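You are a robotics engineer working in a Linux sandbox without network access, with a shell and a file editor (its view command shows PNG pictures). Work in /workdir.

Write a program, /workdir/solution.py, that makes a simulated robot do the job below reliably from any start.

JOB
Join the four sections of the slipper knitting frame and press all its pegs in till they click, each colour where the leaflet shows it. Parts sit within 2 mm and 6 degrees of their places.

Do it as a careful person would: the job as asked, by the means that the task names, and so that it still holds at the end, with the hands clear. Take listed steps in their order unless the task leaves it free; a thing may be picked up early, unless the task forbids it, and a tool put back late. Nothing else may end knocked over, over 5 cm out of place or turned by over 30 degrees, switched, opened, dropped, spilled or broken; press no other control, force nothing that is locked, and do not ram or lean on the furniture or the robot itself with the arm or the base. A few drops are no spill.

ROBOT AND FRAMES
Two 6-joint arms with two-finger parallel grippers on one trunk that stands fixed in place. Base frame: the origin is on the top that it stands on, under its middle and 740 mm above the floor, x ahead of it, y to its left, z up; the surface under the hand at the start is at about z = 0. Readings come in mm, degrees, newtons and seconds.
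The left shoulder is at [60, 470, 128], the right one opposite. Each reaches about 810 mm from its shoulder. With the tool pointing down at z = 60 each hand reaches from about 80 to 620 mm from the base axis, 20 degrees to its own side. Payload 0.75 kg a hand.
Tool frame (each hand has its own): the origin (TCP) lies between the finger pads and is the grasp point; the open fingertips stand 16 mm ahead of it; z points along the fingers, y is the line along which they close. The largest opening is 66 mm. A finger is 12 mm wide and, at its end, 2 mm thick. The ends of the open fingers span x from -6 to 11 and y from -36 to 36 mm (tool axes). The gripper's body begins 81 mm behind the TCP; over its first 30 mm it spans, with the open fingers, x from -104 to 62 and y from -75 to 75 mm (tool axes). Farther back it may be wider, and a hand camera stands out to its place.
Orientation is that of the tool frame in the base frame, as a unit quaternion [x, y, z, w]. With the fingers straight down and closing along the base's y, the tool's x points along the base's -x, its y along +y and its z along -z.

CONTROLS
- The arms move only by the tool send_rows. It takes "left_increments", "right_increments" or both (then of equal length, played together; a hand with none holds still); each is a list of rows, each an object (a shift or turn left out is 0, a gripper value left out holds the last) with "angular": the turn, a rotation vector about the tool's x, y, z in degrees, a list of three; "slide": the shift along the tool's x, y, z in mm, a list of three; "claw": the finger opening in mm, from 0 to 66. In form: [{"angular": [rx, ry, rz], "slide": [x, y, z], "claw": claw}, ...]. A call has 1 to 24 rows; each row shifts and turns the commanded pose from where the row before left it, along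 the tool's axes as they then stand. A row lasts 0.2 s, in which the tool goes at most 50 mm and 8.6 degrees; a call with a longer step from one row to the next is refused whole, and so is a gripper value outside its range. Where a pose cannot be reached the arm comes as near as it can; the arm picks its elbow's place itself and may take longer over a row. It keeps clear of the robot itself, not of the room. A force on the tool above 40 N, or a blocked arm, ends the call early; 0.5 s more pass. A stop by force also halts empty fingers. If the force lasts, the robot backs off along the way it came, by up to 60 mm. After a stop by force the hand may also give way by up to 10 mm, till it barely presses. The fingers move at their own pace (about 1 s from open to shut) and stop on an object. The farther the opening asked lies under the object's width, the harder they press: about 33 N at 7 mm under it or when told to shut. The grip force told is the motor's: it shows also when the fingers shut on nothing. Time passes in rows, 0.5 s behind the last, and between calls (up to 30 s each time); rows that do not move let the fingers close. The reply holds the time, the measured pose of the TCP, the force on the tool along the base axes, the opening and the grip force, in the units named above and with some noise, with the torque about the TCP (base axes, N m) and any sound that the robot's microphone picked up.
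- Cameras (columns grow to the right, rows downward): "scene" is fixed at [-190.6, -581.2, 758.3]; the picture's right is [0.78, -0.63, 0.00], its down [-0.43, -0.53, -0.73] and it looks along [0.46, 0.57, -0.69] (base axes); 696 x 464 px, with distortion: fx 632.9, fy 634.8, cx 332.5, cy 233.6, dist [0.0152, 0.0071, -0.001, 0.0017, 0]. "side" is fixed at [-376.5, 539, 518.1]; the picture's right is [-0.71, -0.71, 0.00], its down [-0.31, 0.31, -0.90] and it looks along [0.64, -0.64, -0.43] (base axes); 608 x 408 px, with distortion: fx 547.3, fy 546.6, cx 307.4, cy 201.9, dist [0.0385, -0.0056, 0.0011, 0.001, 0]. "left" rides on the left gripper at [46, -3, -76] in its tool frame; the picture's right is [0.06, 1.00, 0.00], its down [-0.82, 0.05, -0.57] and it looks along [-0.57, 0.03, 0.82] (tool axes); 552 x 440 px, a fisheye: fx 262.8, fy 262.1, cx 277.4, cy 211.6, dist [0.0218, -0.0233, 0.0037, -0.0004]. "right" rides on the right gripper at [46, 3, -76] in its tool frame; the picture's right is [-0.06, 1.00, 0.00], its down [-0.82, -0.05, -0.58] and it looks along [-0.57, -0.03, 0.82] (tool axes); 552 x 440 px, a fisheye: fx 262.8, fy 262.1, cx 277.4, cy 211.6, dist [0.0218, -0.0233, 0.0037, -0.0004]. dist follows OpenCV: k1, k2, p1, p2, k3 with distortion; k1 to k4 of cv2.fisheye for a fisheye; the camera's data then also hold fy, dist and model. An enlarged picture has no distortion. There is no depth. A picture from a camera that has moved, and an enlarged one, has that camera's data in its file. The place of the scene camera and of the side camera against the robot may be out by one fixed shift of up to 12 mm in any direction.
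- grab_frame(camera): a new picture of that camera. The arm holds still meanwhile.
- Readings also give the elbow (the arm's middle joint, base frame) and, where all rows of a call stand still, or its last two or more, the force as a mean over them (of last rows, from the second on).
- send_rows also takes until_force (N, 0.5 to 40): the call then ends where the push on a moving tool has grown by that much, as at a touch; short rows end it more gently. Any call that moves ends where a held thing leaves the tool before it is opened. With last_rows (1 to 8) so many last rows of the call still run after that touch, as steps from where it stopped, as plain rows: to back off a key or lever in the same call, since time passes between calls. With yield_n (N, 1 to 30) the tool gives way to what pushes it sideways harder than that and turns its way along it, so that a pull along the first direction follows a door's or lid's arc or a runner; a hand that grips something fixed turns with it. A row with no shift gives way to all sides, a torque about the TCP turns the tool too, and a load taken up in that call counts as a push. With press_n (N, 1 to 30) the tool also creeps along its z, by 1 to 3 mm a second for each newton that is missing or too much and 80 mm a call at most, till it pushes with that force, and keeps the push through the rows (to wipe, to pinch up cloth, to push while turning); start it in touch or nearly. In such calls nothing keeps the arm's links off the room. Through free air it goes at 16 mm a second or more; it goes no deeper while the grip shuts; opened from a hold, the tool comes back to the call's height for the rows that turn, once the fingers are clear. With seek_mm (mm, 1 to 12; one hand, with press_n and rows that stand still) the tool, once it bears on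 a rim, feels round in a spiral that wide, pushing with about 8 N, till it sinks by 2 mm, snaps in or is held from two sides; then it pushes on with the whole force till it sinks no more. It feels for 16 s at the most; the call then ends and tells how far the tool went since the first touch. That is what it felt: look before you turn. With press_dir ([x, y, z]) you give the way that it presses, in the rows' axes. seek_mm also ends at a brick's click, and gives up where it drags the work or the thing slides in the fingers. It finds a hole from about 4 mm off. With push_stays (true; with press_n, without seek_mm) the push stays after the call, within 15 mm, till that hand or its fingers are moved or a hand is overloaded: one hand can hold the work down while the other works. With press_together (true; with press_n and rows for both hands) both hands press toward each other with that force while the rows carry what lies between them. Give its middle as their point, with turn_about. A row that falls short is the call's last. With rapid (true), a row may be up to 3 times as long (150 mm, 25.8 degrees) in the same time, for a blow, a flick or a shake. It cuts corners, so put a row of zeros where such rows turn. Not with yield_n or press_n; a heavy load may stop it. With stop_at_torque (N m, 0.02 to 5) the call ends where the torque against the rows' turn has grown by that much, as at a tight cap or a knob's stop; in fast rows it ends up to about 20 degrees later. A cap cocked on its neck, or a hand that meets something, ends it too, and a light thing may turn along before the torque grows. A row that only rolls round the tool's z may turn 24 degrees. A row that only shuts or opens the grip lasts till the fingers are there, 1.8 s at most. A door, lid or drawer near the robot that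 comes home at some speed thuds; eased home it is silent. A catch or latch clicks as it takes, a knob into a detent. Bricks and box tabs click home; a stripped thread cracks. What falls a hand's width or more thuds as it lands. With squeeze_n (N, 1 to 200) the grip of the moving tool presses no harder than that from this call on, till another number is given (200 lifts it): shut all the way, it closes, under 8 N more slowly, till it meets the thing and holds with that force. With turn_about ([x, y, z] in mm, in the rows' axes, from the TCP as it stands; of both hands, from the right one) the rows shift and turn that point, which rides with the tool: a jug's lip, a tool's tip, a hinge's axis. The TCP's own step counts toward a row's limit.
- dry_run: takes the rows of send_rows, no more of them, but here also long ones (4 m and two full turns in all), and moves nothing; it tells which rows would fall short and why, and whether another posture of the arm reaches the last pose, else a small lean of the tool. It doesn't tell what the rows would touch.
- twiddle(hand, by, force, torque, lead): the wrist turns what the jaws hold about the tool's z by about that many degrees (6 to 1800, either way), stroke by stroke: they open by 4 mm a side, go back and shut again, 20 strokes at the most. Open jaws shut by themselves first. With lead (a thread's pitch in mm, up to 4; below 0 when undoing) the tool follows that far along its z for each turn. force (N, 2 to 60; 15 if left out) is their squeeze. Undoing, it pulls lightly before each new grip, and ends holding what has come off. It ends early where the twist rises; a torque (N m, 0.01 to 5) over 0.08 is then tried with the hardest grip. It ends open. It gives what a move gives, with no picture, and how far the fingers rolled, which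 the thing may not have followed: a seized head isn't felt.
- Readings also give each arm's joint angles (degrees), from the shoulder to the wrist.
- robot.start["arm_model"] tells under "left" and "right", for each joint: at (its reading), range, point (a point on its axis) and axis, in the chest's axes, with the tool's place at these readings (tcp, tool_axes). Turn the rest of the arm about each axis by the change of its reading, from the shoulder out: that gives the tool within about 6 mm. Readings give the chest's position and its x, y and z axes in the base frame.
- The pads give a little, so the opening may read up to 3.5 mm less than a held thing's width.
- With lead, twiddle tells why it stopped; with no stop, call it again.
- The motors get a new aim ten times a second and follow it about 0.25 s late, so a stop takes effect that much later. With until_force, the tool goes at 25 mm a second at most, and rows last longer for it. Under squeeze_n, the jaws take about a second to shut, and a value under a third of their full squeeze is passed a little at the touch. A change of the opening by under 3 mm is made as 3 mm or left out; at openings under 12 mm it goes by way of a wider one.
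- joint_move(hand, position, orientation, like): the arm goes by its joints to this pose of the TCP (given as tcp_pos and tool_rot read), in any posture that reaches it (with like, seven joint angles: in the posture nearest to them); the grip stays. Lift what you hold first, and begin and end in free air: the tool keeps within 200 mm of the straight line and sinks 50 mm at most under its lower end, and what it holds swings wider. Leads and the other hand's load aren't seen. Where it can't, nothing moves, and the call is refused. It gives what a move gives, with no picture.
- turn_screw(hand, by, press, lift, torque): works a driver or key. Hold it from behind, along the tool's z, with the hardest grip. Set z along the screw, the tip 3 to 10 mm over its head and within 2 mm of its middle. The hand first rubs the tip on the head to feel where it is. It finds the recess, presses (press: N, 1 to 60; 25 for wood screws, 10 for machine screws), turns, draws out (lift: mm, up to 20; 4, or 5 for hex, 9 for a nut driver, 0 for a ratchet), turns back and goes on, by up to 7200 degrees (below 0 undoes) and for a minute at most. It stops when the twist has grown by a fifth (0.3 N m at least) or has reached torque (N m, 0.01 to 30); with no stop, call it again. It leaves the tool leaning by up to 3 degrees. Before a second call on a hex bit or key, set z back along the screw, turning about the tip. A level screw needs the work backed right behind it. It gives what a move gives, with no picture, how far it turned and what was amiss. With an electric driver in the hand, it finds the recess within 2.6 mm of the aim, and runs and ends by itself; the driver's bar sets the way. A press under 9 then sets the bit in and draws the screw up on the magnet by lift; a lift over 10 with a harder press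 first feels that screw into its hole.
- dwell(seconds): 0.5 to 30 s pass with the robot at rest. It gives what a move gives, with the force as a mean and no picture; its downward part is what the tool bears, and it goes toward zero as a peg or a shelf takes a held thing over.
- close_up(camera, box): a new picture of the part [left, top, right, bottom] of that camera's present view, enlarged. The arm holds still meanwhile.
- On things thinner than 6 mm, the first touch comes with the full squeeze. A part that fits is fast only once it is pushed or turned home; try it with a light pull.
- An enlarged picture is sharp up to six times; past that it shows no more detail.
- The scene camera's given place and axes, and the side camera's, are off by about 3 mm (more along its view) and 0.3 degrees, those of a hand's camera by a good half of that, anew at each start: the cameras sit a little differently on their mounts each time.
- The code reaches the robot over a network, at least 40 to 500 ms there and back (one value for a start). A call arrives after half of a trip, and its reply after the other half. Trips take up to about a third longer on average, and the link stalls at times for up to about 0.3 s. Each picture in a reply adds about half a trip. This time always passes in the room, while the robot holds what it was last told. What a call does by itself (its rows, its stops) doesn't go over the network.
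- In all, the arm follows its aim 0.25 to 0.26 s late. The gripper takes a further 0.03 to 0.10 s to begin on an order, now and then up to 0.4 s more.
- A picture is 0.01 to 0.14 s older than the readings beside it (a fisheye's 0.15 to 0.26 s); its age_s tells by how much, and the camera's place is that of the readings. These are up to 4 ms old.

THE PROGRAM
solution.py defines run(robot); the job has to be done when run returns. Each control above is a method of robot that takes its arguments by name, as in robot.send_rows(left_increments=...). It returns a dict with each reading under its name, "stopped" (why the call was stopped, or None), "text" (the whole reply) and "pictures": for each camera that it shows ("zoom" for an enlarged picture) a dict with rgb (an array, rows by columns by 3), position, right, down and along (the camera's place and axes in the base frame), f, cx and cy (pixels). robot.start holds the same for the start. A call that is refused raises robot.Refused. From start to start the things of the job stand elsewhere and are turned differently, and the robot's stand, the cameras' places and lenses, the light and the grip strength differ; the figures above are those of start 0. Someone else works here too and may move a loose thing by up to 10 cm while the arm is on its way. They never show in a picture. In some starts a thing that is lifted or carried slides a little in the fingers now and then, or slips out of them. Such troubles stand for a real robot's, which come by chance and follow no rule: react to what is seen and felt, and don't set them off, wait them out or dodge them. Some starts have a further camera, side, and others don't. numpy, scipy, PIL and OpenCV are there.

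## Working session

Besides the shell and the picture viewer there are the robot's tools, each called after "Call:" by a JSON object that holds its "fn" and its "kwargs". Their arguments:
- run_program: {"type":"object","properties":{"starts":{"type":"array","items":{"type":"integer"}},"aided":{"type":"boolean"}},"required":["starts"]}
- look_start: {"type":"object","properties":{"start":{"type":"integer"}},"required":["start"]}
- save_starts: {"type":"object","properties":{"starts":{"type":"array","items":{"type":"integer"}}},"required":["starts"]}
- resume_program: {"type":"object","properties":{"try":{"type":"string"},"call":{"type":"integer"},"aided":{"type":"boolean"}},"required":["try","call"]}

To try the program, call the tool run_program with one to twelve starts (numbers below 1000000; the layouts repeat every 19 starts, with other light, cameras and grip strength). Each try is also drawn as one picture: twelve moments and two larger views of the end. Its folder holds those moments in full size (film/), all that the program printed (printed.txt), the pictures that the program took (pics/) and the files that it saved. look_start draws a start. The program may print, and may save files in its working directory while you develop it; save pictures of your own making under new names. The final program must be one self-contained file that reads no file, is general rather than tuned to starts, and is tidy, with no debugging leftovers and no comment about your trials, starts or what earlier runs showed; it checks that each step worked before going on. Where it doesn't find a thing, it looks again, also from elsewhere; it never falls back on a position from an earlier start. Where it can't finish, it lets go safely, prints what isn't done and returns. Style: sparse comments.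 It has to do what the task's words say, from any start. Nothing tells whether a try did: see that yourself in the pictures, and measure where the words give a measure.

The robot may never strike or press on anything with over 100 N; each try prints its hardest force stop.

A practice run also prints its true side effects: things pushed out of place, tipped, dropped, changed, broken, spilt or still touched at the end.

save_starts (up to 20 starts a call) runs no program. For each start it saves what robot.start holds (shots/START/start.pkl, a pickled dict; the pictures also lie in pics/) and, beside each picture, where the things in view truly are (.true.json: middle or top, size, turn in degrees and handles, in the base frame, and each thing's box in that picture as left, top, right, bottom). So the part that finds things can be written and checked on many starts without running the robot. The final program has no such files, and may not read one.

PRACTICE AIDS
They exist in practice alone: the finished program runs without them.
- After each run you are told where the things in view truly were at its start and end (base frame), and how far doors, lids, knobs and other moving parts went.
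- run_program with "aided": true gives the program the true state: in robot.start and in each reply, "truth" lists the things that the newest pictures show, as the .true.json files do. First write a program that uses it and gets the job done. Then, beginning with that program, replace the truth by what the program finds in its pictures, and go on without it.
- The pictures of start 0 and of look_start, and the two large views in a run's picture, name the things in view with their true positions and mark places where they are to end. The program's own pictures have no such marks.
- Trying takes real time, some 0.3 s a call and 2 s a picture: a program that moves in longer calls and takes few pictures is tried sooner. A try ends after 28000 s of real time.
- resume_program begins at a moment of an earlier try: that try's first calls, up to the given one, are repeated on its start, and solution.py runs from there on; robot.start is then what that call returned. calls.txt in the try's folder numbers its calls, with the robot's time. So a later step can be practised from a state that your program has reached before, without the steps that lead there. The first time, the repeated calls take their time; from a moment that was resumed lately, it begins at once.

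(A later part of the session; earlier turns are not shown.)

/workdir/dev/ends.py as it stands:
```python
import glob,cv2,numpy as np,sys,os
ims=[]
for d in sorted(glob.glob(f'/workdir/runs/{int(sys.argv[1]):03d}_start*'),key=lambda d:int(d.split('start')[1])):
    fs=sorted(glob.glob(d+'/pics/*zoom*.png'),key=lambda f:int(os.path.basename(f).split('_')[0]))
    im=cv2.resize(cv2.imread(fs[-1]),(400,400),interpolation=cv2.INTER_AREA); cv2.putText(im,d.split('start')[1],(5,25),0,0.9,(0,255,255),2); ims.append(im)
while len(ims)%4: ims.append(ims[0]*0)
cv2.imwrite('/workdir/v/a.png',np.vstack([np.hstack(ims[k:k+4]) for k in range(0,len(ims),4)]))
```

Call:
{"fn": "run_program", "kwargs": {"starts": [78,80,81,82,85,102]}}

```text
start 78: the program ran to its end; ended at 1594 s after 860 calls; force stops 0; side effects: none; picture: runs/030_start78/film.png
truly, at the start (base frame, mm): lugged frame end middle [248.0, 69.0, 17.0], turned -109.0 degrees; plain frame end middle [225.0, 317.0, 17.0], turned -108.0 degrees; straight frame section middle [208.0, -231.0, 17.0], turned -144.0 degrees; straight frame section middle [170.0, -53.0, 17.0], turned 138.0 degrees; orange frame peg middle [308.0, 226.0, 14.0], turned -122.0 degrees; white frame peg middle [227.0, 388.0, 14.0], turned -73.0 degrees; white frame peg middle [389.0, 303.0, 14.0], turned 96.0 degrees; orange frame peg middle [441.0, -107.0, 6.0], turned -33.0 degrees; white frame peg middle [382.0, 245.0, 14.0], turned 112.0 degrees; white frame peg middle [314.0, 140.0, 14.0], turned -108.0 degrees; orange frame peg middle [196.0, 198.0, 14.0], turned 128.0 degrees; white frame peg middle [303.0, 367.0, 14.0], turned 122.0 degrees; white frame peg middle [385.0, 22.0, 14.0], turned -121.0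 degrees; orange frame peg middle [293.0, -138.0, 14.0], turned 180.0 degrees; white frame peg middle [212.0, 231.0, 14.0], turned 69.0 degrees; white frame peg middle [377.0, -272.0, 6.0], turned 144.0 degrees
truly, at the end (base frame, mm): lugged frame end middle [213.0, 234.0, 17.0], turned 91.0 degrees; plain frame end middle [216.0, 124.0, 17.0], turned -89.0 degrees; straight frame section middle [251.0, 174.0, 17.0], turned 92.0 degrees; straight frame section middle [179.0, 172.0, 17.0], turned 92.0 degrees; orange frame peg middle [180.0, 215.0, 38.0], turned 141.0 degrees; white frame peg middle [178.0, 185.0, 38.0], turned 158.0 degrees; white frame peg middle [251.0, 161.0, 38.0], turned 10.0 degrees; orange frame peg middle [182.0, 130.0, 38.0], turned -170.0 degrees; white frame peg middle [250.0, 187.0, 38.0], turned 17.0 degrees; white frame peg middle [202.0, 111.0, 38.0], turned -134.0 degrees; orange frame peg middle [247.0, 216.0, 38.0], turned -19.0 degrees; white frame peg middle [200.0, 235.0, 38.0], turned 175.0 degrees; white frame peg middle [179.0, 159.0, 38.0], turned -112.0 degrees; orange frame peg middle [249.0, 131.0, 38.0], turned 1.0 degrees; white frame peg middle [227.0, 235.0, 38.0], turned 125.0 degrees; white frame peg middle [230.0, 111.0, 38.0], turned -135.0 degrees
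Setback: the white part was not where it had been
The frame is joined and all its pegs are home.

start 80: the program ran to its end; ended at 1995 s after 989 calls; force stops 0; side effects: none; picture: runs/030_start80/film.png
truly, at the start (base frame, mm): lugged frame end middle [263.0, -30.0, 17.0], turned 86.0 degrees; plain frame end middle [267.0, 314.0, 17.0], turned -41.0 degrees; straight frame section middle [283.0, -135.0, 17.0], turned 77.0 degrees; straight frame section middle [317.0, -268.0, 17.0], turned 38.0 degrees; orange frame peg middle [352.0, 328.0, 14.0], turned 177.0 degrees; white frame peg middle [334.0, -17.0, 14.0], turned -144.0 degrees; white frame peg middle [322.0, 72.0, 14.0], turned 136.0 degrees; orange frame peg middle [483.0, -215.0, 6.0], turned -8.0 degrees; white frame peg middle [431.0, 329.0, 14.0], turned -119.0 degrees; white frame peg middle [423.0, -51.0, 14.0], turned 147.0 degrees; orange frame peg middle [451.0, 37.0, 12.0], turned 39.0 degrees; white frame peg middle [320.0, 102.0, 14.0], turned 149.0 degrees; white frame peg middle [236.0, 116.0, 14.0], turned -125.0 degrees; orange frame peg middle [436.0, -273.0, 14.0], turned -128.0 degrees; white frame peg middle [300.0, 151.0, 14.0], turned -147.0 degrees; white frame peg middle [478.0, -176.0, 6.0], turned -7.0 degrees
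truly, at the end (base frame, mm): lugged frame end middle [262.0, 298.0, 17.0], turned 93.0 degrees; plain frame end middle [268.0, 188.0, 17.0], turned -87.0 degrees; straight frame section middle [230.0, 235.0, 17.0], turned -87.0 degrees; straight frame section middle [301.0, 239.0, 17.0], turned -87.0 degrees; orange frame peg middle [296.0, 281.0, 38.0], turned 68.0 degrees; white frame peg middle [230.0, 222.0, 38.0], turned -153.0 degrees; white frame peg middle [302.0, 226.0, 38.0], turned 16.0 degrees; orange frame peg middle [301.0, 196.0, 38.0], turned -174.0 degrees; white frame peg middle [229.0, 248.0, 38.0], turned -155.0 degrees; white frame peg middle [255.0, 174.0, 38.0], turned -92.0 degrees; orange frame peg middle [235.0, 193.0, 38.0], turned -149.0 degrees; white frame peg middle [301.0, 252.0, 38.0], turned 27.0 degrees; white frame peg middle [248.0, 298.0, 38.0], turned 112.0 degrees; orange frame peg middle [230.0, 277.0, 38.0], turned 162.0 degrees; white frame peg middle [276.0, 300.0, 38.0], turned 87.0 degrees; white frame peg middle [283.0, 176.0, 38.0], turned -125.0 degrees
The frame is joined and all its pegs are home.

start 81: the program ran to its end; ended at 1572 s after 867 calls; force stops 0; side effects: none; picture: runs/030_start81/film.png
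truly, at the start (base frame, mm): lugged frame end middle [223.0, -155.0, 17.0], turned -95.0 degrees; plain frame end middle [443.0, 179.0, 17.0], turned 178.0 degrees; straight frame section middle [200.0, 144.0, 15.0], turned 53.0 degrees; straight frame section middle [202.0, 37.0, 15.0], turned -29.0 degrees; orange frame peg middle [222.0, -9.0, 14.0], turned -158.0 degrees; white frame peg middle [326.0, 199.0, 14.0], turned -116.0 degrees; white frame peg middle [451.0, 33.0, 12.0], turned -76.0 degrees; orange frame peg middle [410.0, -236.0, 14.0], turned -91.0 degrees; white frame peg middle [326.0, 320.0, 14.0], turned -140.0 degrees; white frame peg middle [283.0, 174.0, 14.0], turned 120.0 degrees; orange frame peg middle [254.0, 135.0, 14.0], turned 140.0 degrees; white frame peg middle [318.0, 270.0, 14.0], turned -132.0 degrees; white frame peg middle [338.0, 85.0, 14.0], turned 168.0 degrees; orange frame peg middle [343.0, -265.0, 14.0], turned 152.0 degrees; white frame peg middle [324.0, 39.0, 14.0], turned -151.0 degrees; white frame peg middle [352.0, -185.0, 14.0], turned 119.0 degrees
truly, at the end (base frame, mm): lugged frame end middle [297.0, 319.0, 17.0], turned 93.0 degrees; plain frame end middle [302.0, 211.0, 17.0], turned -88.0 degrees; straight frame section middle [264.0, 257.0, 17.0], turned -88.0 degrees; straight frame section middle [336.0, 260.0, 17.0], turned 92.0 degrees; orange frame peg middle [265.0, 299.0, 38.0], turned 174.0 degrees; white frame peg middle [336.0, 273.0, 38.0], turned 25.0 degrees; white frame peg middle [264.0, 270.0, 38.0], turned 164.0 degrees; orange frame peg middle [335.0, 218.0, 38.0], turned -83.0 degrees; white frame peg middle [265.0, 244.0, 38.0], turned -122.0 degrees; white frame peg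 middle [337.0, 247.0, 38.0], turned 77.0 degrees; orange frame peg middle [331.0, 302.0, 38.0], turned 25.0 degrees; white frame peg middle [311.0, 321.0, 38.0], turned 112.0 degrees; white frame peg middle [284.0, 319.0, 38.0], turned 89.0 degrees; orange frame peg middle [268.0, 216.0, 38.0], turned -141.0 degrees; white frame peg middle [316.0, 198.0, 38.0], turned -132.0 degrees; white frame peg middle [288.0, 197.0, 38.0], turned -128.0 degrees
The frame is joined and all its pegs are home.

start 82: the program ran to its end; ended at 1741 s after 970 calls; force stops 0; side effects: none; picture: runs/030_start82/film.png
truly, at the start (base frame, mm): lugged frame end middle [295.0, 251.0, 17.0], turned -147.0 degrees; plain frame end middle [435.0, 337.0, 15.0], turned 11.0 degrees; straight frame section middle [258.0, -263.0, 17.0], turned 96.0 degrees; straight frame section middle [325.0, -98.0, 17.0], turned -116.0 degrees; orange frame peg middle [420.0, 260.0, 14.0], turned 153.0 degrees; white frame peg middle [337.0, 69.0, 14.0], turned -27.0 degrees; white frame peg middle [279.0, 49.0, 14.0], turned 89.0 degrees; orange frame peg middle [488.0, -225.0, 6.0], turned 24.0 degrees; white frame peg middle [172.0, -85.0, 6.0], turned 153.0 degrees; white frame peg middle [260.0, 96.0, 14.0], turned 10.0 degrees; orange frame peg middle [228.0, 75.0, 14.0], turned -4.0 degrees; white frame peg middle [261.0, 151.0, 14.0], turned 22.0 degrees; white frame peg middle [426.0, 19.0, 14.0], turned -9.0 degrees; orange frame peg middle [393.0, -301.0, 14.0], turned 49.0 degrees; white frame peg middle [267.0, -176.0, 14.0], turned 47.0 degrees; white frame peg middle [480.0, -167.0, 6.0], turned 43.0 degrees
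truly, at the end (base frame, mm): lugged frame end middle [285.0, 266.0, 17.0], turned 92.0 degrees; plain frame end middle [289.0, 157.0, 17.0], turned -88.0 degrees; straight frame section middle [323.0, 207.0, 17.0], turned -88.0 degrees; straight frame section middle [251.0, 204.0, 17.0], turned 92.0 degrees; orange frame peg middle [322.0, 165.0, 38.0], turned -90.0 degrees; white frame peg middle [252.0, 191.0, 38.0], turned -165.0 degrees; white frame peg middle [299.0, 268.0, 38.0], turned 85.0 degrees; orange frame peg middle [255.0, 162.0, 38.0], turned -33.0 degrees; white frame peg middle [251.0, 217.0, 38.0], turned -98.0 degrees; white frame peg middle [324.0, 194.0, 38.0], turned 34.0 degrees; orange frame peg middle [319.0, 249.0, 38.0], turned 35.0 degrees; white frame peg middle [271.0, 267.0, 38.0], turned 120.0 degrees; white frame peg middle [303.0, 144.0, 38.0], turned -161.0 degrees; orange frame peg middle [253.0, 247.0, 38.0], turned -172.0 degrees; white frame peg middle [323.0, 220.0, 38.0], turned 25.0 degrees; white frame peg middle [276.0, 143.0, 38.0], turned -46.0 degrees
The frame is joined and all its pegs are home.

start 85: the program ran to its end; ended at 1729 s after 908 calls; force stops 0; side effects: none; picture: runs/030_start85/film.png
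truly, at the start (base frame, mm): lugged frame end middle [178.0, 62.0, 17.0], turned -87.0 degrees; plain frame end middle [279.0, 240.0, 17.0], turned 160.0 degrees; straight frame section middle [281.0, 42.0, 17.0], turned 87.0 degrees; straight frame section middle [161.0, -86.0, 17.0], turned -114.0 degrees; orange frame peg middle [238.0, 407.0, 14.0], turned 136.0 degrees; white frame peg middle [265.0, 147.0, 14.0], turned -108.0 degrees; white frame peg middle [311.0, 149.0, 14.0], turned -175.0 degrees; orange frame peg middle [390.0, -99.0, 14.0], turned 155.0 degrees; white frame peg middle [361.0, 110.0, 14.0], turned -124.0 degrees; white frame peg middle [209.0, 193.0, 14.0], turned 172.0 degrees; orange frame peg middle [232.0, -31.0, 14.0], turned -133.0 degrees; white frame peg middle [190.0, 314.0, 14.0], turned -95.0 degrees; white frame peg middle [371.0, -13.0, 14.0], turned 36.0 degrees; orange frame peg middle [296.0, -301.0, 6.0], turned -86.0 degrees; white frame peg middle [350.0, 71.0, 14.0], turned -155.0 degrees; white frame peg middle [301.0, -116.0, 14.0], turned 148.0 degrees
truly, at the end (base frame, mm): lugged frame end middle [216.0, 243.0, 17.0], turned 88.0 degrees; plain frame end middle [213.0, 134.0, 17.0], turned -92.0 degrees; straight frame section middle [178.0, 184.0, 17.0], turned -92.0 degrees; straight frame section middle [250.0, 181.0, 17.0], turned 88.0 degrees; orange frame peg middle [249.0, 224.0, 38.0], turned 13.0 degrees; white frame peg middle [203.0, 245.0, 38.0], turned 148.0 degrees; white frame peg middle [226.0, 120.0, 38.0], turned -109.0 degrees; orange frame peg middle [179.0, 141.0, 38.0], turned 177.0 degrees; white frame peg middle [250.0, 168.0, 38.0], turned -21.0 degrees; white frame peg middle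 [230.0, 244.0, 38.0], turned 84.0 degrees; orange frame peg middle [183.0, 226.0, 38.0], turned 175.0 degrees; white frame peg middle [251.0, 194.0, 38.0], turned 13.0 degrees; white frame peg middle [198.0, 121.0, 38.0], turned -88.0 degrees; orange frame peg middle [246.0, 139.0, 38.0], turned -136.0 degrees; white frame peg middle [179.0, 197.0, 38.0], turned -165.0 degrees; white frame peg middle [178.0, 171.0, 38.0], turned -144.0 degrees
Setback: the orange part was not where it had been
The frame is joined and all its pegs are home.

start 102: the program ran to its end; ended at 1550 s after 874 calls; force stops 0; side effects: none; picture: runs/030_start102/film.png
truly, at the start (base frame, mm): lugged frame end middle [287.0, 8.0, 17.0], turned -13.0 degrees; plain frame end middle [283.0, 356.0, 17.0], turned -37.0 degrees; straight frame section middle [237.0, -207.0, 17.0], turned 146.0 degrees; straight frame section middle [435.0, 166.0, 17.0], turned -133.0 degrees; orange frame peg middle [486.0, 353.0, 6.0], turned -5.0 degrees; white frame peg middle [299.0, 149.0, 14.0], turned 99.0 degrees; white frame peg middle [244.0, 203.0, 14.0], turned 46.0 degrees; orange frame peg middle [355.0, -220.0, 13.0], turned 151.0 degrees; white frame peg middle [386.0, 71.0, 14.0], turned -116.0 degrees; white frame peg middle [241.0, 101.0, 14.0], turned -178.0 degrees; orange frame peg middle [239.0, 257.0, 14.0], turned 57.0 degrees; white frame peg middle [356.0, 225.0, 14.0], turned 177.0 degrees; white frame peg middle [305.0, -73.0, 14.0], turned -95.0 degrees; orange frame peg middle [422.0, -106.0, 14.0], turned -143.0 degrees; white frame peg middle [414.0, 220.0, 14.0], turned 99.0 degrees; white frame peg middle [517.0, -152.0, 6.0], turned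 -121.0 degrees
truly, at the end (base frame, mm): lugged frame end middle [267.0, 378.0, 17.0], turned 88.0 degrees; plain frame end middle [264.0, 270.0, 17.0], turned -92.0 degrees; straight frame section middle [302.0, 317.0, 17.0], turned 88.0 degrees; straight frame section middle [230.0, 319.0, 17.0], turned -92.0 degrees; orange frame peg middle [231.0, 277.0, 38.0], turned -98.0 degrees; white frame peg middle [302.0, 330.0, 38.0], turned 23.0 degrees; white frame peg middle [281.0, 379.0, 38.0], turned 87.0 degrees; orange frame peg middle [297.0, 275.0, 38.0], turned -57.0 degrees; white frame peg middle [229.0, 306.0, 38.0], turned -153.0 degrees; white frame peg middle [254.0, 380.0, 38.0], turned 107.0 degrees; orange frame peg middle [300.0, 359.0, 38.0], turned 12.0 degrees; white frame peg middle [249.0, 257.0, 38.0], turned -133.0 degrees; white frame peg middle [301.0, 304.0, 38.0], turned -27.0 degrees; orange frame peg middle [233.0, 361.0, 38.0], turned -131.0 degrees; white frame peg middle [230.0, 332.0, 38.0], turned -132.0 degrees; white frame peg middle [277.0, 256.0, 39.0], turned -89.0 degrees
Setback: the yellow part was not where it had been
The frame is joined and all its pegs are home.
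```

```bash
cd /workdir && python dev/ends.py 30; sed -n 2025,2182p solution.py
```

```text
        while len(self.sections) <= k:
            if self.sections:
                self.join(len(self.sections))
            else:
                self.lay_first()
            self.check_joints()

    # ------------------------------------------------------------ pegs

    def stand_peg(self, hole):
        arm = self.main
        self.clear_site(4)
        self.fetch(PEGS[hole])
        part, relief, clicks = self.load, self.relief(), arm.clicks
        spins = pose(turn(2, np.arange(0, 360, 10) * DEG), np.zeros(3))
        poses = shift(z=5) @ levelled(self.home(hole)) @ spins @ inv(part.held)
        inward = unit((apply(self.site, FRAME_MIDDLE) - self.home(hole)[:3, 3])[:2])
        facing = unit(poses[:, :2, 2]) @ inward
        costs = reach_costs(arm, relief, poses) - 2.5 * facing
        costs += 6 * part.failures * np.maximum(0, -facing - 0.5)
        costs += [sum(crowding(relief, M, opening) for opening in (9, 17, 25)) for M in poses]
        costs += 0.01 * np.abs(arm.joints_for(poses) - arm.joints()).max(1) / DEG
        if costs.min() == np.inf:
            raise Setback('the hole cannot be reached with this hold')
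        spin = spins[costs.argmin()]
        try:
            self.enter(lambda: levelled(self.home(hole)) @ spin, np.zeros(3), STEM, 5.5,
                       [self.sections[hole[0]]], 0.6)
        except Setback:
            # Drawing a peg out of its hole would lift the section, so it is left there.
            x, y, z = offset(self.home(hole), arm.pose() @ part.held)[:3]
            if np.hypot(x, y) > 4 or z > STEM + (8 if arm.reading('opening') < 3 else -1.6):
                raise
        arm.follow([arm.pose()])
        self.let_go(14 * UP - 22 * arm.pose()[:3, 2], 11)
        part.pose = shift(z=STANDS_PROUD) @ self.home(hole)
        part.fitted, part.clicked = True, arm.clicks > clicks
        self.pegs[hole] = part

    def press_pose(self, point):
        R = pointing(*grid(np.arange(-180, 180, 15), [0]))
        poses = pose(R, point - R @ FINGERTIP)
        costs = reach_costs(self.main, self.relief(), poses)
        costs += 0.02 * np.abs(self.main.joints_for(poses) - self.main.joints()).max(1) / DEG
        inward = unit((apply(self.site, FRAME_MIDDLE) - point)[:2])
        return poses[(costs - 1.5 * poses[:, :2, 0] @ inward).argmin()]

    def inspect_peg(self, hole):
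        """Looks at a peg from straight above it, and gives its height over its seat."""
        arm, peg = self.main, self.pegs[hole]
        for like in (None, (heading(self.site[:, 0]), 25), (heading(self.site[:, 1]), -20)):
            if like is None:
                head = apply(peg.pose, peg.shape.length * UP)
                self.travel(arm, shift(z=25) @ self.press_pose(head), claw=44)
                picture = arm.picture(np.vstack([around(peg.solid(), 8), square(self.home(hole)[:3, 3], 42)]))
                if not self.see_frame(picture, [self.sections[hole[0]]]):
                    raise Setback('the frame is not where it had been')
            proud = self.see_peg(self.overlook(like) if like else picture, hole)
            if proud is not None:
                return proud
        self.parts.remove(self.pegs.pop(hole))
        self.seek(peg.kind, peg.middle)
        raise Setback('the peg does not stand in its hole')

    def press(self, head, axis):
        """Pushes down on a peg's head with the shut fingertips, ever harder, till a click is heard."""
        arm, clicks = self.main, self.main.clicks
        M = self.press_pose(head)
        if np.linalg.norm(offset(arm.pose(), shift(z=25) @ M) * [1, 1, 1, 40, 40, 40]) > 20:
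            self.travel(arm, shift(z=25) @ M)
        arm.move(shift(z=4) @ M, claw=0)
        arm.settle(shift(z=4) @ M, 1.3, 3)
        with suppress(Stopped):
            arm.sink(FINGERTIP, arm.pose()[2, 3] - M[2, 3] + 1)
            for newtons in (10, 7, 6, 6, 5, 4, 4, 4):
                if arm.clicks == clicks:
                    arm.lean_on(FINGERTIP, newtons, 0.6 * (axis - apply(arm.pose(), FINGERTIP))[:2])
        arm.follow([shift(z=dz) @ arm.pose() for dz in (0, 8, 16, 28)], rest=1)
        return arm.clicks > clicks

    def fit_peg(self, hole):
        if len(self.sections) < 4:
            self.add_section(3)
        if hole not in self.pegs:
            self.stand_peg(hole)
        peg = self.pegs[hole]
        proud = self.inspect_peg(hole)
        if proud > SEEMS_HOME or not peg.clicked:
            head = apply(peg.pose, peg.shape.length * UP)
            upright = apply(self.home(hole), (peg.shape.length + min(proud, STANDS_PROUD)) * UP)
            peg.clicked |= self.press(upright + (head - upright) * [0.5, 0.5, 0], upright)
            if not peg.clicked and (proud > SEEMS_HOME or self.inspect_peg(hole) > SEEMS_HOME):
                raise Setback('the peg did not click')
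        peg.pose, peg.clicked = self.home(hole), True

    def check_pegs(self):
        """Looks the pegs over from two sides, and sees to those that are not plainly home."""
        doubtful = list(self.pegs)
        for turned, tilt in [(90, 30), (-90, 30), (90, -20), (-90, -20)]:
            if doubtful:
                picture = self.overlook((heading(self.site[:, 0]) + turned, tilt))
                heights = {hole: self.see_peg(picture, hole) for hole in doubtful}
                doubtful = [hole for hole, proud in heights.items() if proud is None or proud > SEEMS_HOME]
        for hole in doubtful + [hole for hole in PEGS if not self.is_home(hole)]:
            self.fit_peg(hole)

    # ------------------------------------------------------------ the whole job

    def attempt(self, step, *args):
        """Tries a step several times; says whether it was done."""
        for attempt in range(10):
            try:
                if attempt or self.load:
                    self.free_hands()
                    if self.sections:
                        self.check_joints()
                step(*args)
                return True
            except (Setback, self.robot.Refused, np.linalg.LinAlgError) as trouble:
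                print('Setback:', trouble)
        return False

    def take_stock(self):
        if not (self.attempt(self.find_mat) and all(self.attempt(self.survey, arm) for arm in self.arms)):
            return False
        return self.attempt(self.search_until, lambda: not any(map(self.missing, KIT)))

    def build(self):
        if not all(self.attempt(self.add_section, k) for k in range(len(SEATS))):
            return
        for step in PEG_STEPS:
            # The far holes come first, so that the hand need not reach over pegs.
            for hole in sorted(step, key=lambda hole: -self.home(hole)[0, 3]):
                if not self.is_home(hole):
                    self.attempt(self.fit_peg, hole)
        self.checked = self.attempt(self.check_pegs)

    def stand_clear(self):
        if self.load or min(arm.pose()[2, 3] for arm in self.arms) < 90:
            self.free_hands()
        for arm in self.arms:
            self.park(arm)

    def undone(self):
        names = ['lugged end', 'first straight', 'second straight', 'plain end']
        undone = [f'the {name} is not joined' for name in names[len(self.sections):]]
        undone += [f'the {colour} peg is not home in hole {n + 1} of the {names[k]}'
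                   for (k, n), colour in PEGS.items() if not self.is_home((k, n))]
        return undone or ([] if self.checked else ['the finished frame could not be checked'])


def run(robot):
    job = Builder(robot)
    if job.take_stock():
        job.build()
    job.attempt(job.stand_clear)
    undone = '; '.join(job.undone())
    print(f'Not done: {undone}.' if undone else 'The frame is joined and all its pegs are home.')
```

View /workdir/v/a.png

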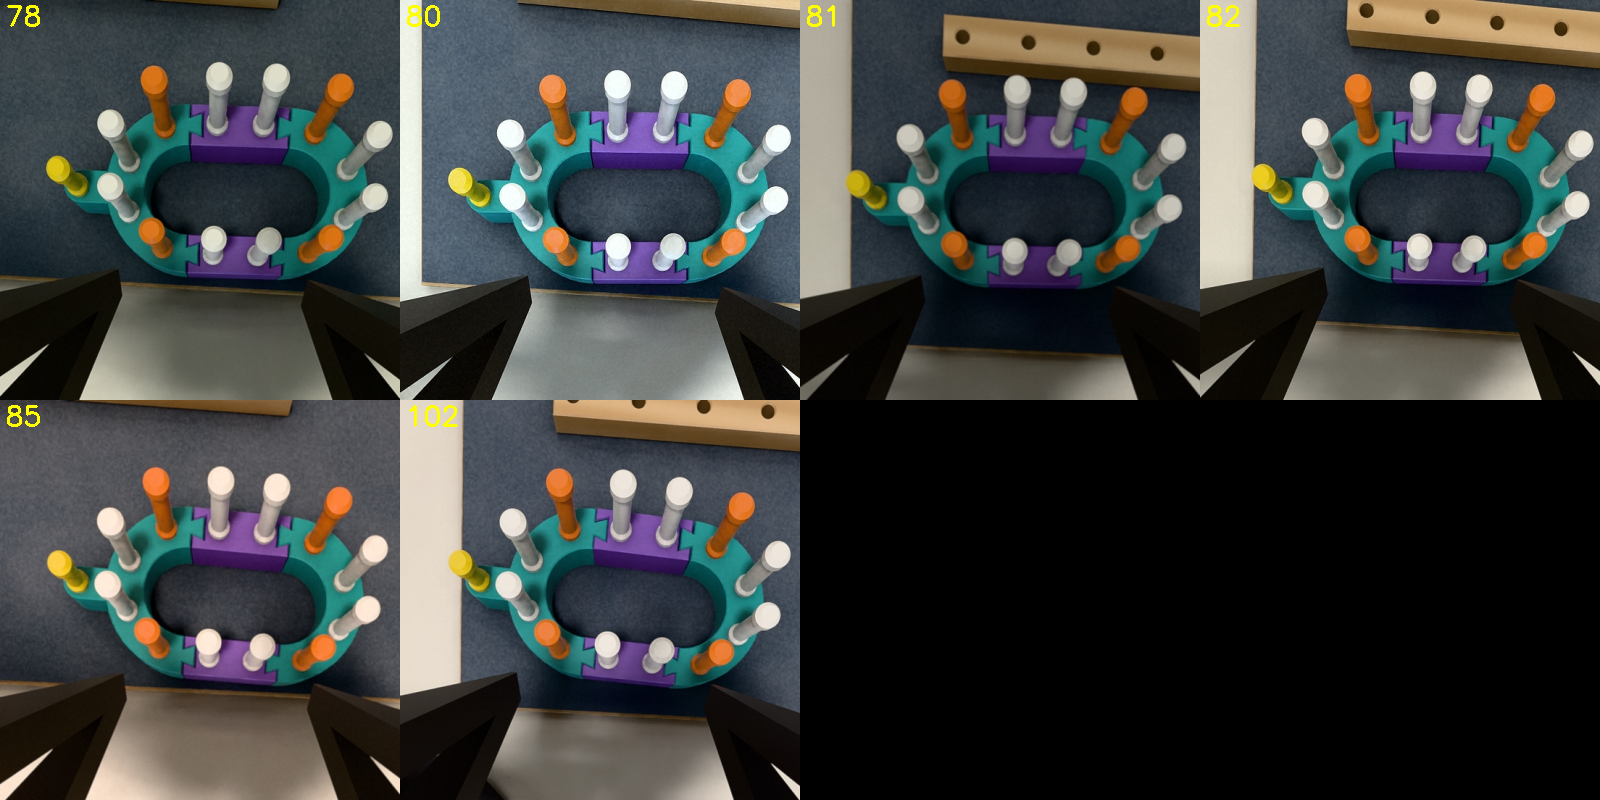

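```bash
cd /workdir && grep -n "STANDS_PROUD\b.*=\|SEEMS_HOME.*=\|^STEM\|^THICK\|^MAT_TOP\|^PEGS\|^PEG_STEPS\|^SEATS\|^KIT" -A1 solution.py | head -50; sed -n 1,30p solution.py; grep -n "def home" -A6 solution.py; grep -n "def peg_shape\|class Peg\|length" solution.py | head -20; ls v | head -80; cat dev/rp.py | head -60
```

```text
264:THICK, RING, HALF_STRAIGHT, STEM, PEG_RADIUS = 18.0, 36.0, 28.0, 11.0, 6.0
265-
--
483:KIT = {'lugged': 1, 'plain': 1, 'straight': 2, 'white': 8, 'orange': 4, 'yellow': 1}
484-
--
1609:SEATS = [('lugged', np.eye(4)), ('straight', planar(-28.45, RING, 0, 0)),
1610-         ('straight', planar(-28.45, -RING, 0, 0)), ('plain', planar(-56.9, 0, 0, 180))]
--
1612:PEG_STEPS = [{(0, n): colour for n, colour in enumerate(END_COLOURS)},
1613-             {(k, n): 'white' for k in (1, 2) for n in (0, 1)},
--
1616:PEGS = {hole: colour for step in PEG_STEPS for hole, colour in step.items()}
1617:STANDS_PROUD, SEEMS_HOME = 8.0, 4.5
1618-FRAME_MIDDLE, FRAME_HALF = np.array([-16.5, 0, THICK]), np.array([87.5, 47])
"""Builds the slipper knitting frame: joins its four sections, then presses in the thirteen pegs.

All places are in the work mat's frame (origin on the table under its middle, x towards the
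leaflet, z up), in millimetres. Poses are 4 x 4 matrices.
"""
from contextlib import suppress
from copy import copy
from functools import lru_cache
from itertools import product
from operator import itemgetter

import cv2
import numpy as np
from scipy.optimize import linprog

UP = np.array([0.0, 0.0, 1.0])
DEG = np.pi / 180
by_score = itemgetter(0)


# ---------------------------------------------------------------- geometry

def unit(v):
    return v / (np.linalg.norm(v, axis=-1, keepdims=True) + 1e-12)


def turn(axis, angle):
    """Rotation about x, y or z (0, 1, 2); the angle may be an array."""
    c, s = np.cos(angle), np.sin(angle)
    i, j = (axis + 1) % 3, (axis + 2) % 3
1771:    def home(self, hole):
1772-        """The pose of a peg that is fully in this hole."""
1773-        section = self.sections[hole[0]]
1774-        return section.pose @ shift(*section.shape.holes[hole[1]], THICK - STEM)
1775-
1776-    def is_home(self, hole):
1777-        return hole in self.pegs and self.pegs[hole].clicked
352:class Peg:
355:    def __init__(self, length):
356:        self.length = n = length
376:        run = (eye - points)[:, :2] * (self.length - points[:, 2:]) / (eye[2] - points[:, 2:])
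961:        x, y, z = grid((-2, 0, 2), (-2, 0, 2), np.arange(STEM + 1, shape.length - 2, 2))
1111:    for low, play in [(shape.length - 6, 1.5 * play), (-1, 0.4)] if end_on else [(-1, play)]:
1139:        core = np.linspace(3, b.shape.length - 3, 12)[:, None] * UP
1433:        n = part.shape.length
1646:    along = 26.8 if part.shape.length > 40 else 22.5
2077:                head = apply(peg.pose, peg.shape.length * UP)
2113:            head = apply(peg.pose, peg.shape.length * UP)
2114:            upright = apply(self.home(hole), (peg.shape.length + min(proud, STANDS_PROUD)) * UP)
a.png
b.png
sc0.png
sc1.png
sc2.png
sc3.png
sc4.png
"""offline replay of a non-dev run's pictures"""
from v3 import *
import glob,json,sol
num=lambda f:int(os.path.basename(f).split('_')[0])
def data(f):
    d=json.load(open(f[:-4]+'.json')); d['rgb']=cv2.imread(f)[...,::-1].copy(); return d
def pic(arm,f,opening):
    p=Picture(data(f)); p.joints=arm.links.inverse(p.told@inv(arm.mount)); arm.place(p)
    arm.reply={**arm.reply,arm.side+'_opening':opening}; arm.mask_fingers(p); p.marks=[]; return p
def calibrated(run,st,side):
    f=f'/tmp/cal{run}_{st}_{side}.pkl'
    if os.path.exists(f): return pickle.load(open(f,'rb'))
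    job=getjob(st); arm=job.main=job.arms[side=='right']; wholes=[]
    for g in sorted(glob.glob(f'/workdir/runs/{run:03d}_start{st}/pics/*_{side}.png'),key=num)[1:]:
        wholes.append(pic(arm,g,66)); arm.calibrate(wholes[-1:])
    arm.calibrate(wholes,afresh=True); pickle.dump(job,open(f,'wb')); return job
def draw(p,parts,size=600,extra=()):
    s=size/p.size[0]; im=cv2.resize(p.rgb[...,::-1].copy(),None,fx=s,fy=s)
    for part in parts:
        sh=Stretch(part.shape,-1,creases=True) if part.is_peg else part.shape
        for u in p.outline(sh,part.pose)[1]: cv2.circle(im,tuple(int(v) for v in (u+.5)*s),1,(0,0,255) if part.is_peg else (0,255,255),-1)
    return im
def sheet(ims,cols=3):
    while len(ims)%cols: ims.append(ims[0]*0)
    cv2.imwrite('/workdir/v/a.png',np.vstack([np.hstack(ims[k:k+cols]) for k in range(0,len(ims),cols)]))
def setup(job,run,st,n,lugged,holes):
    arm=job.main; site=arm.first_base@planar(*lugged[:2],0,lugged[2])@shift(x=-SHAPES['lugged'].middle[0]); site[2,3]=MAT_TOP
    pegs=frame(job,levelled(site)); job.pegs={h:pegs[h] for h in holes}
    for p in job.sections+list(job.pegs.values()): p.fitted=p.clicked=True
    job.parts=job.sections+list(job.pegs.values())
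    p=pic(arm,f'/workdir/runs/{run:03d}_start{st}/pics/{n:03d}_zoom.png',66)
    for k in range(2): print(job.see_frame(p,job.sections))
    return p
```

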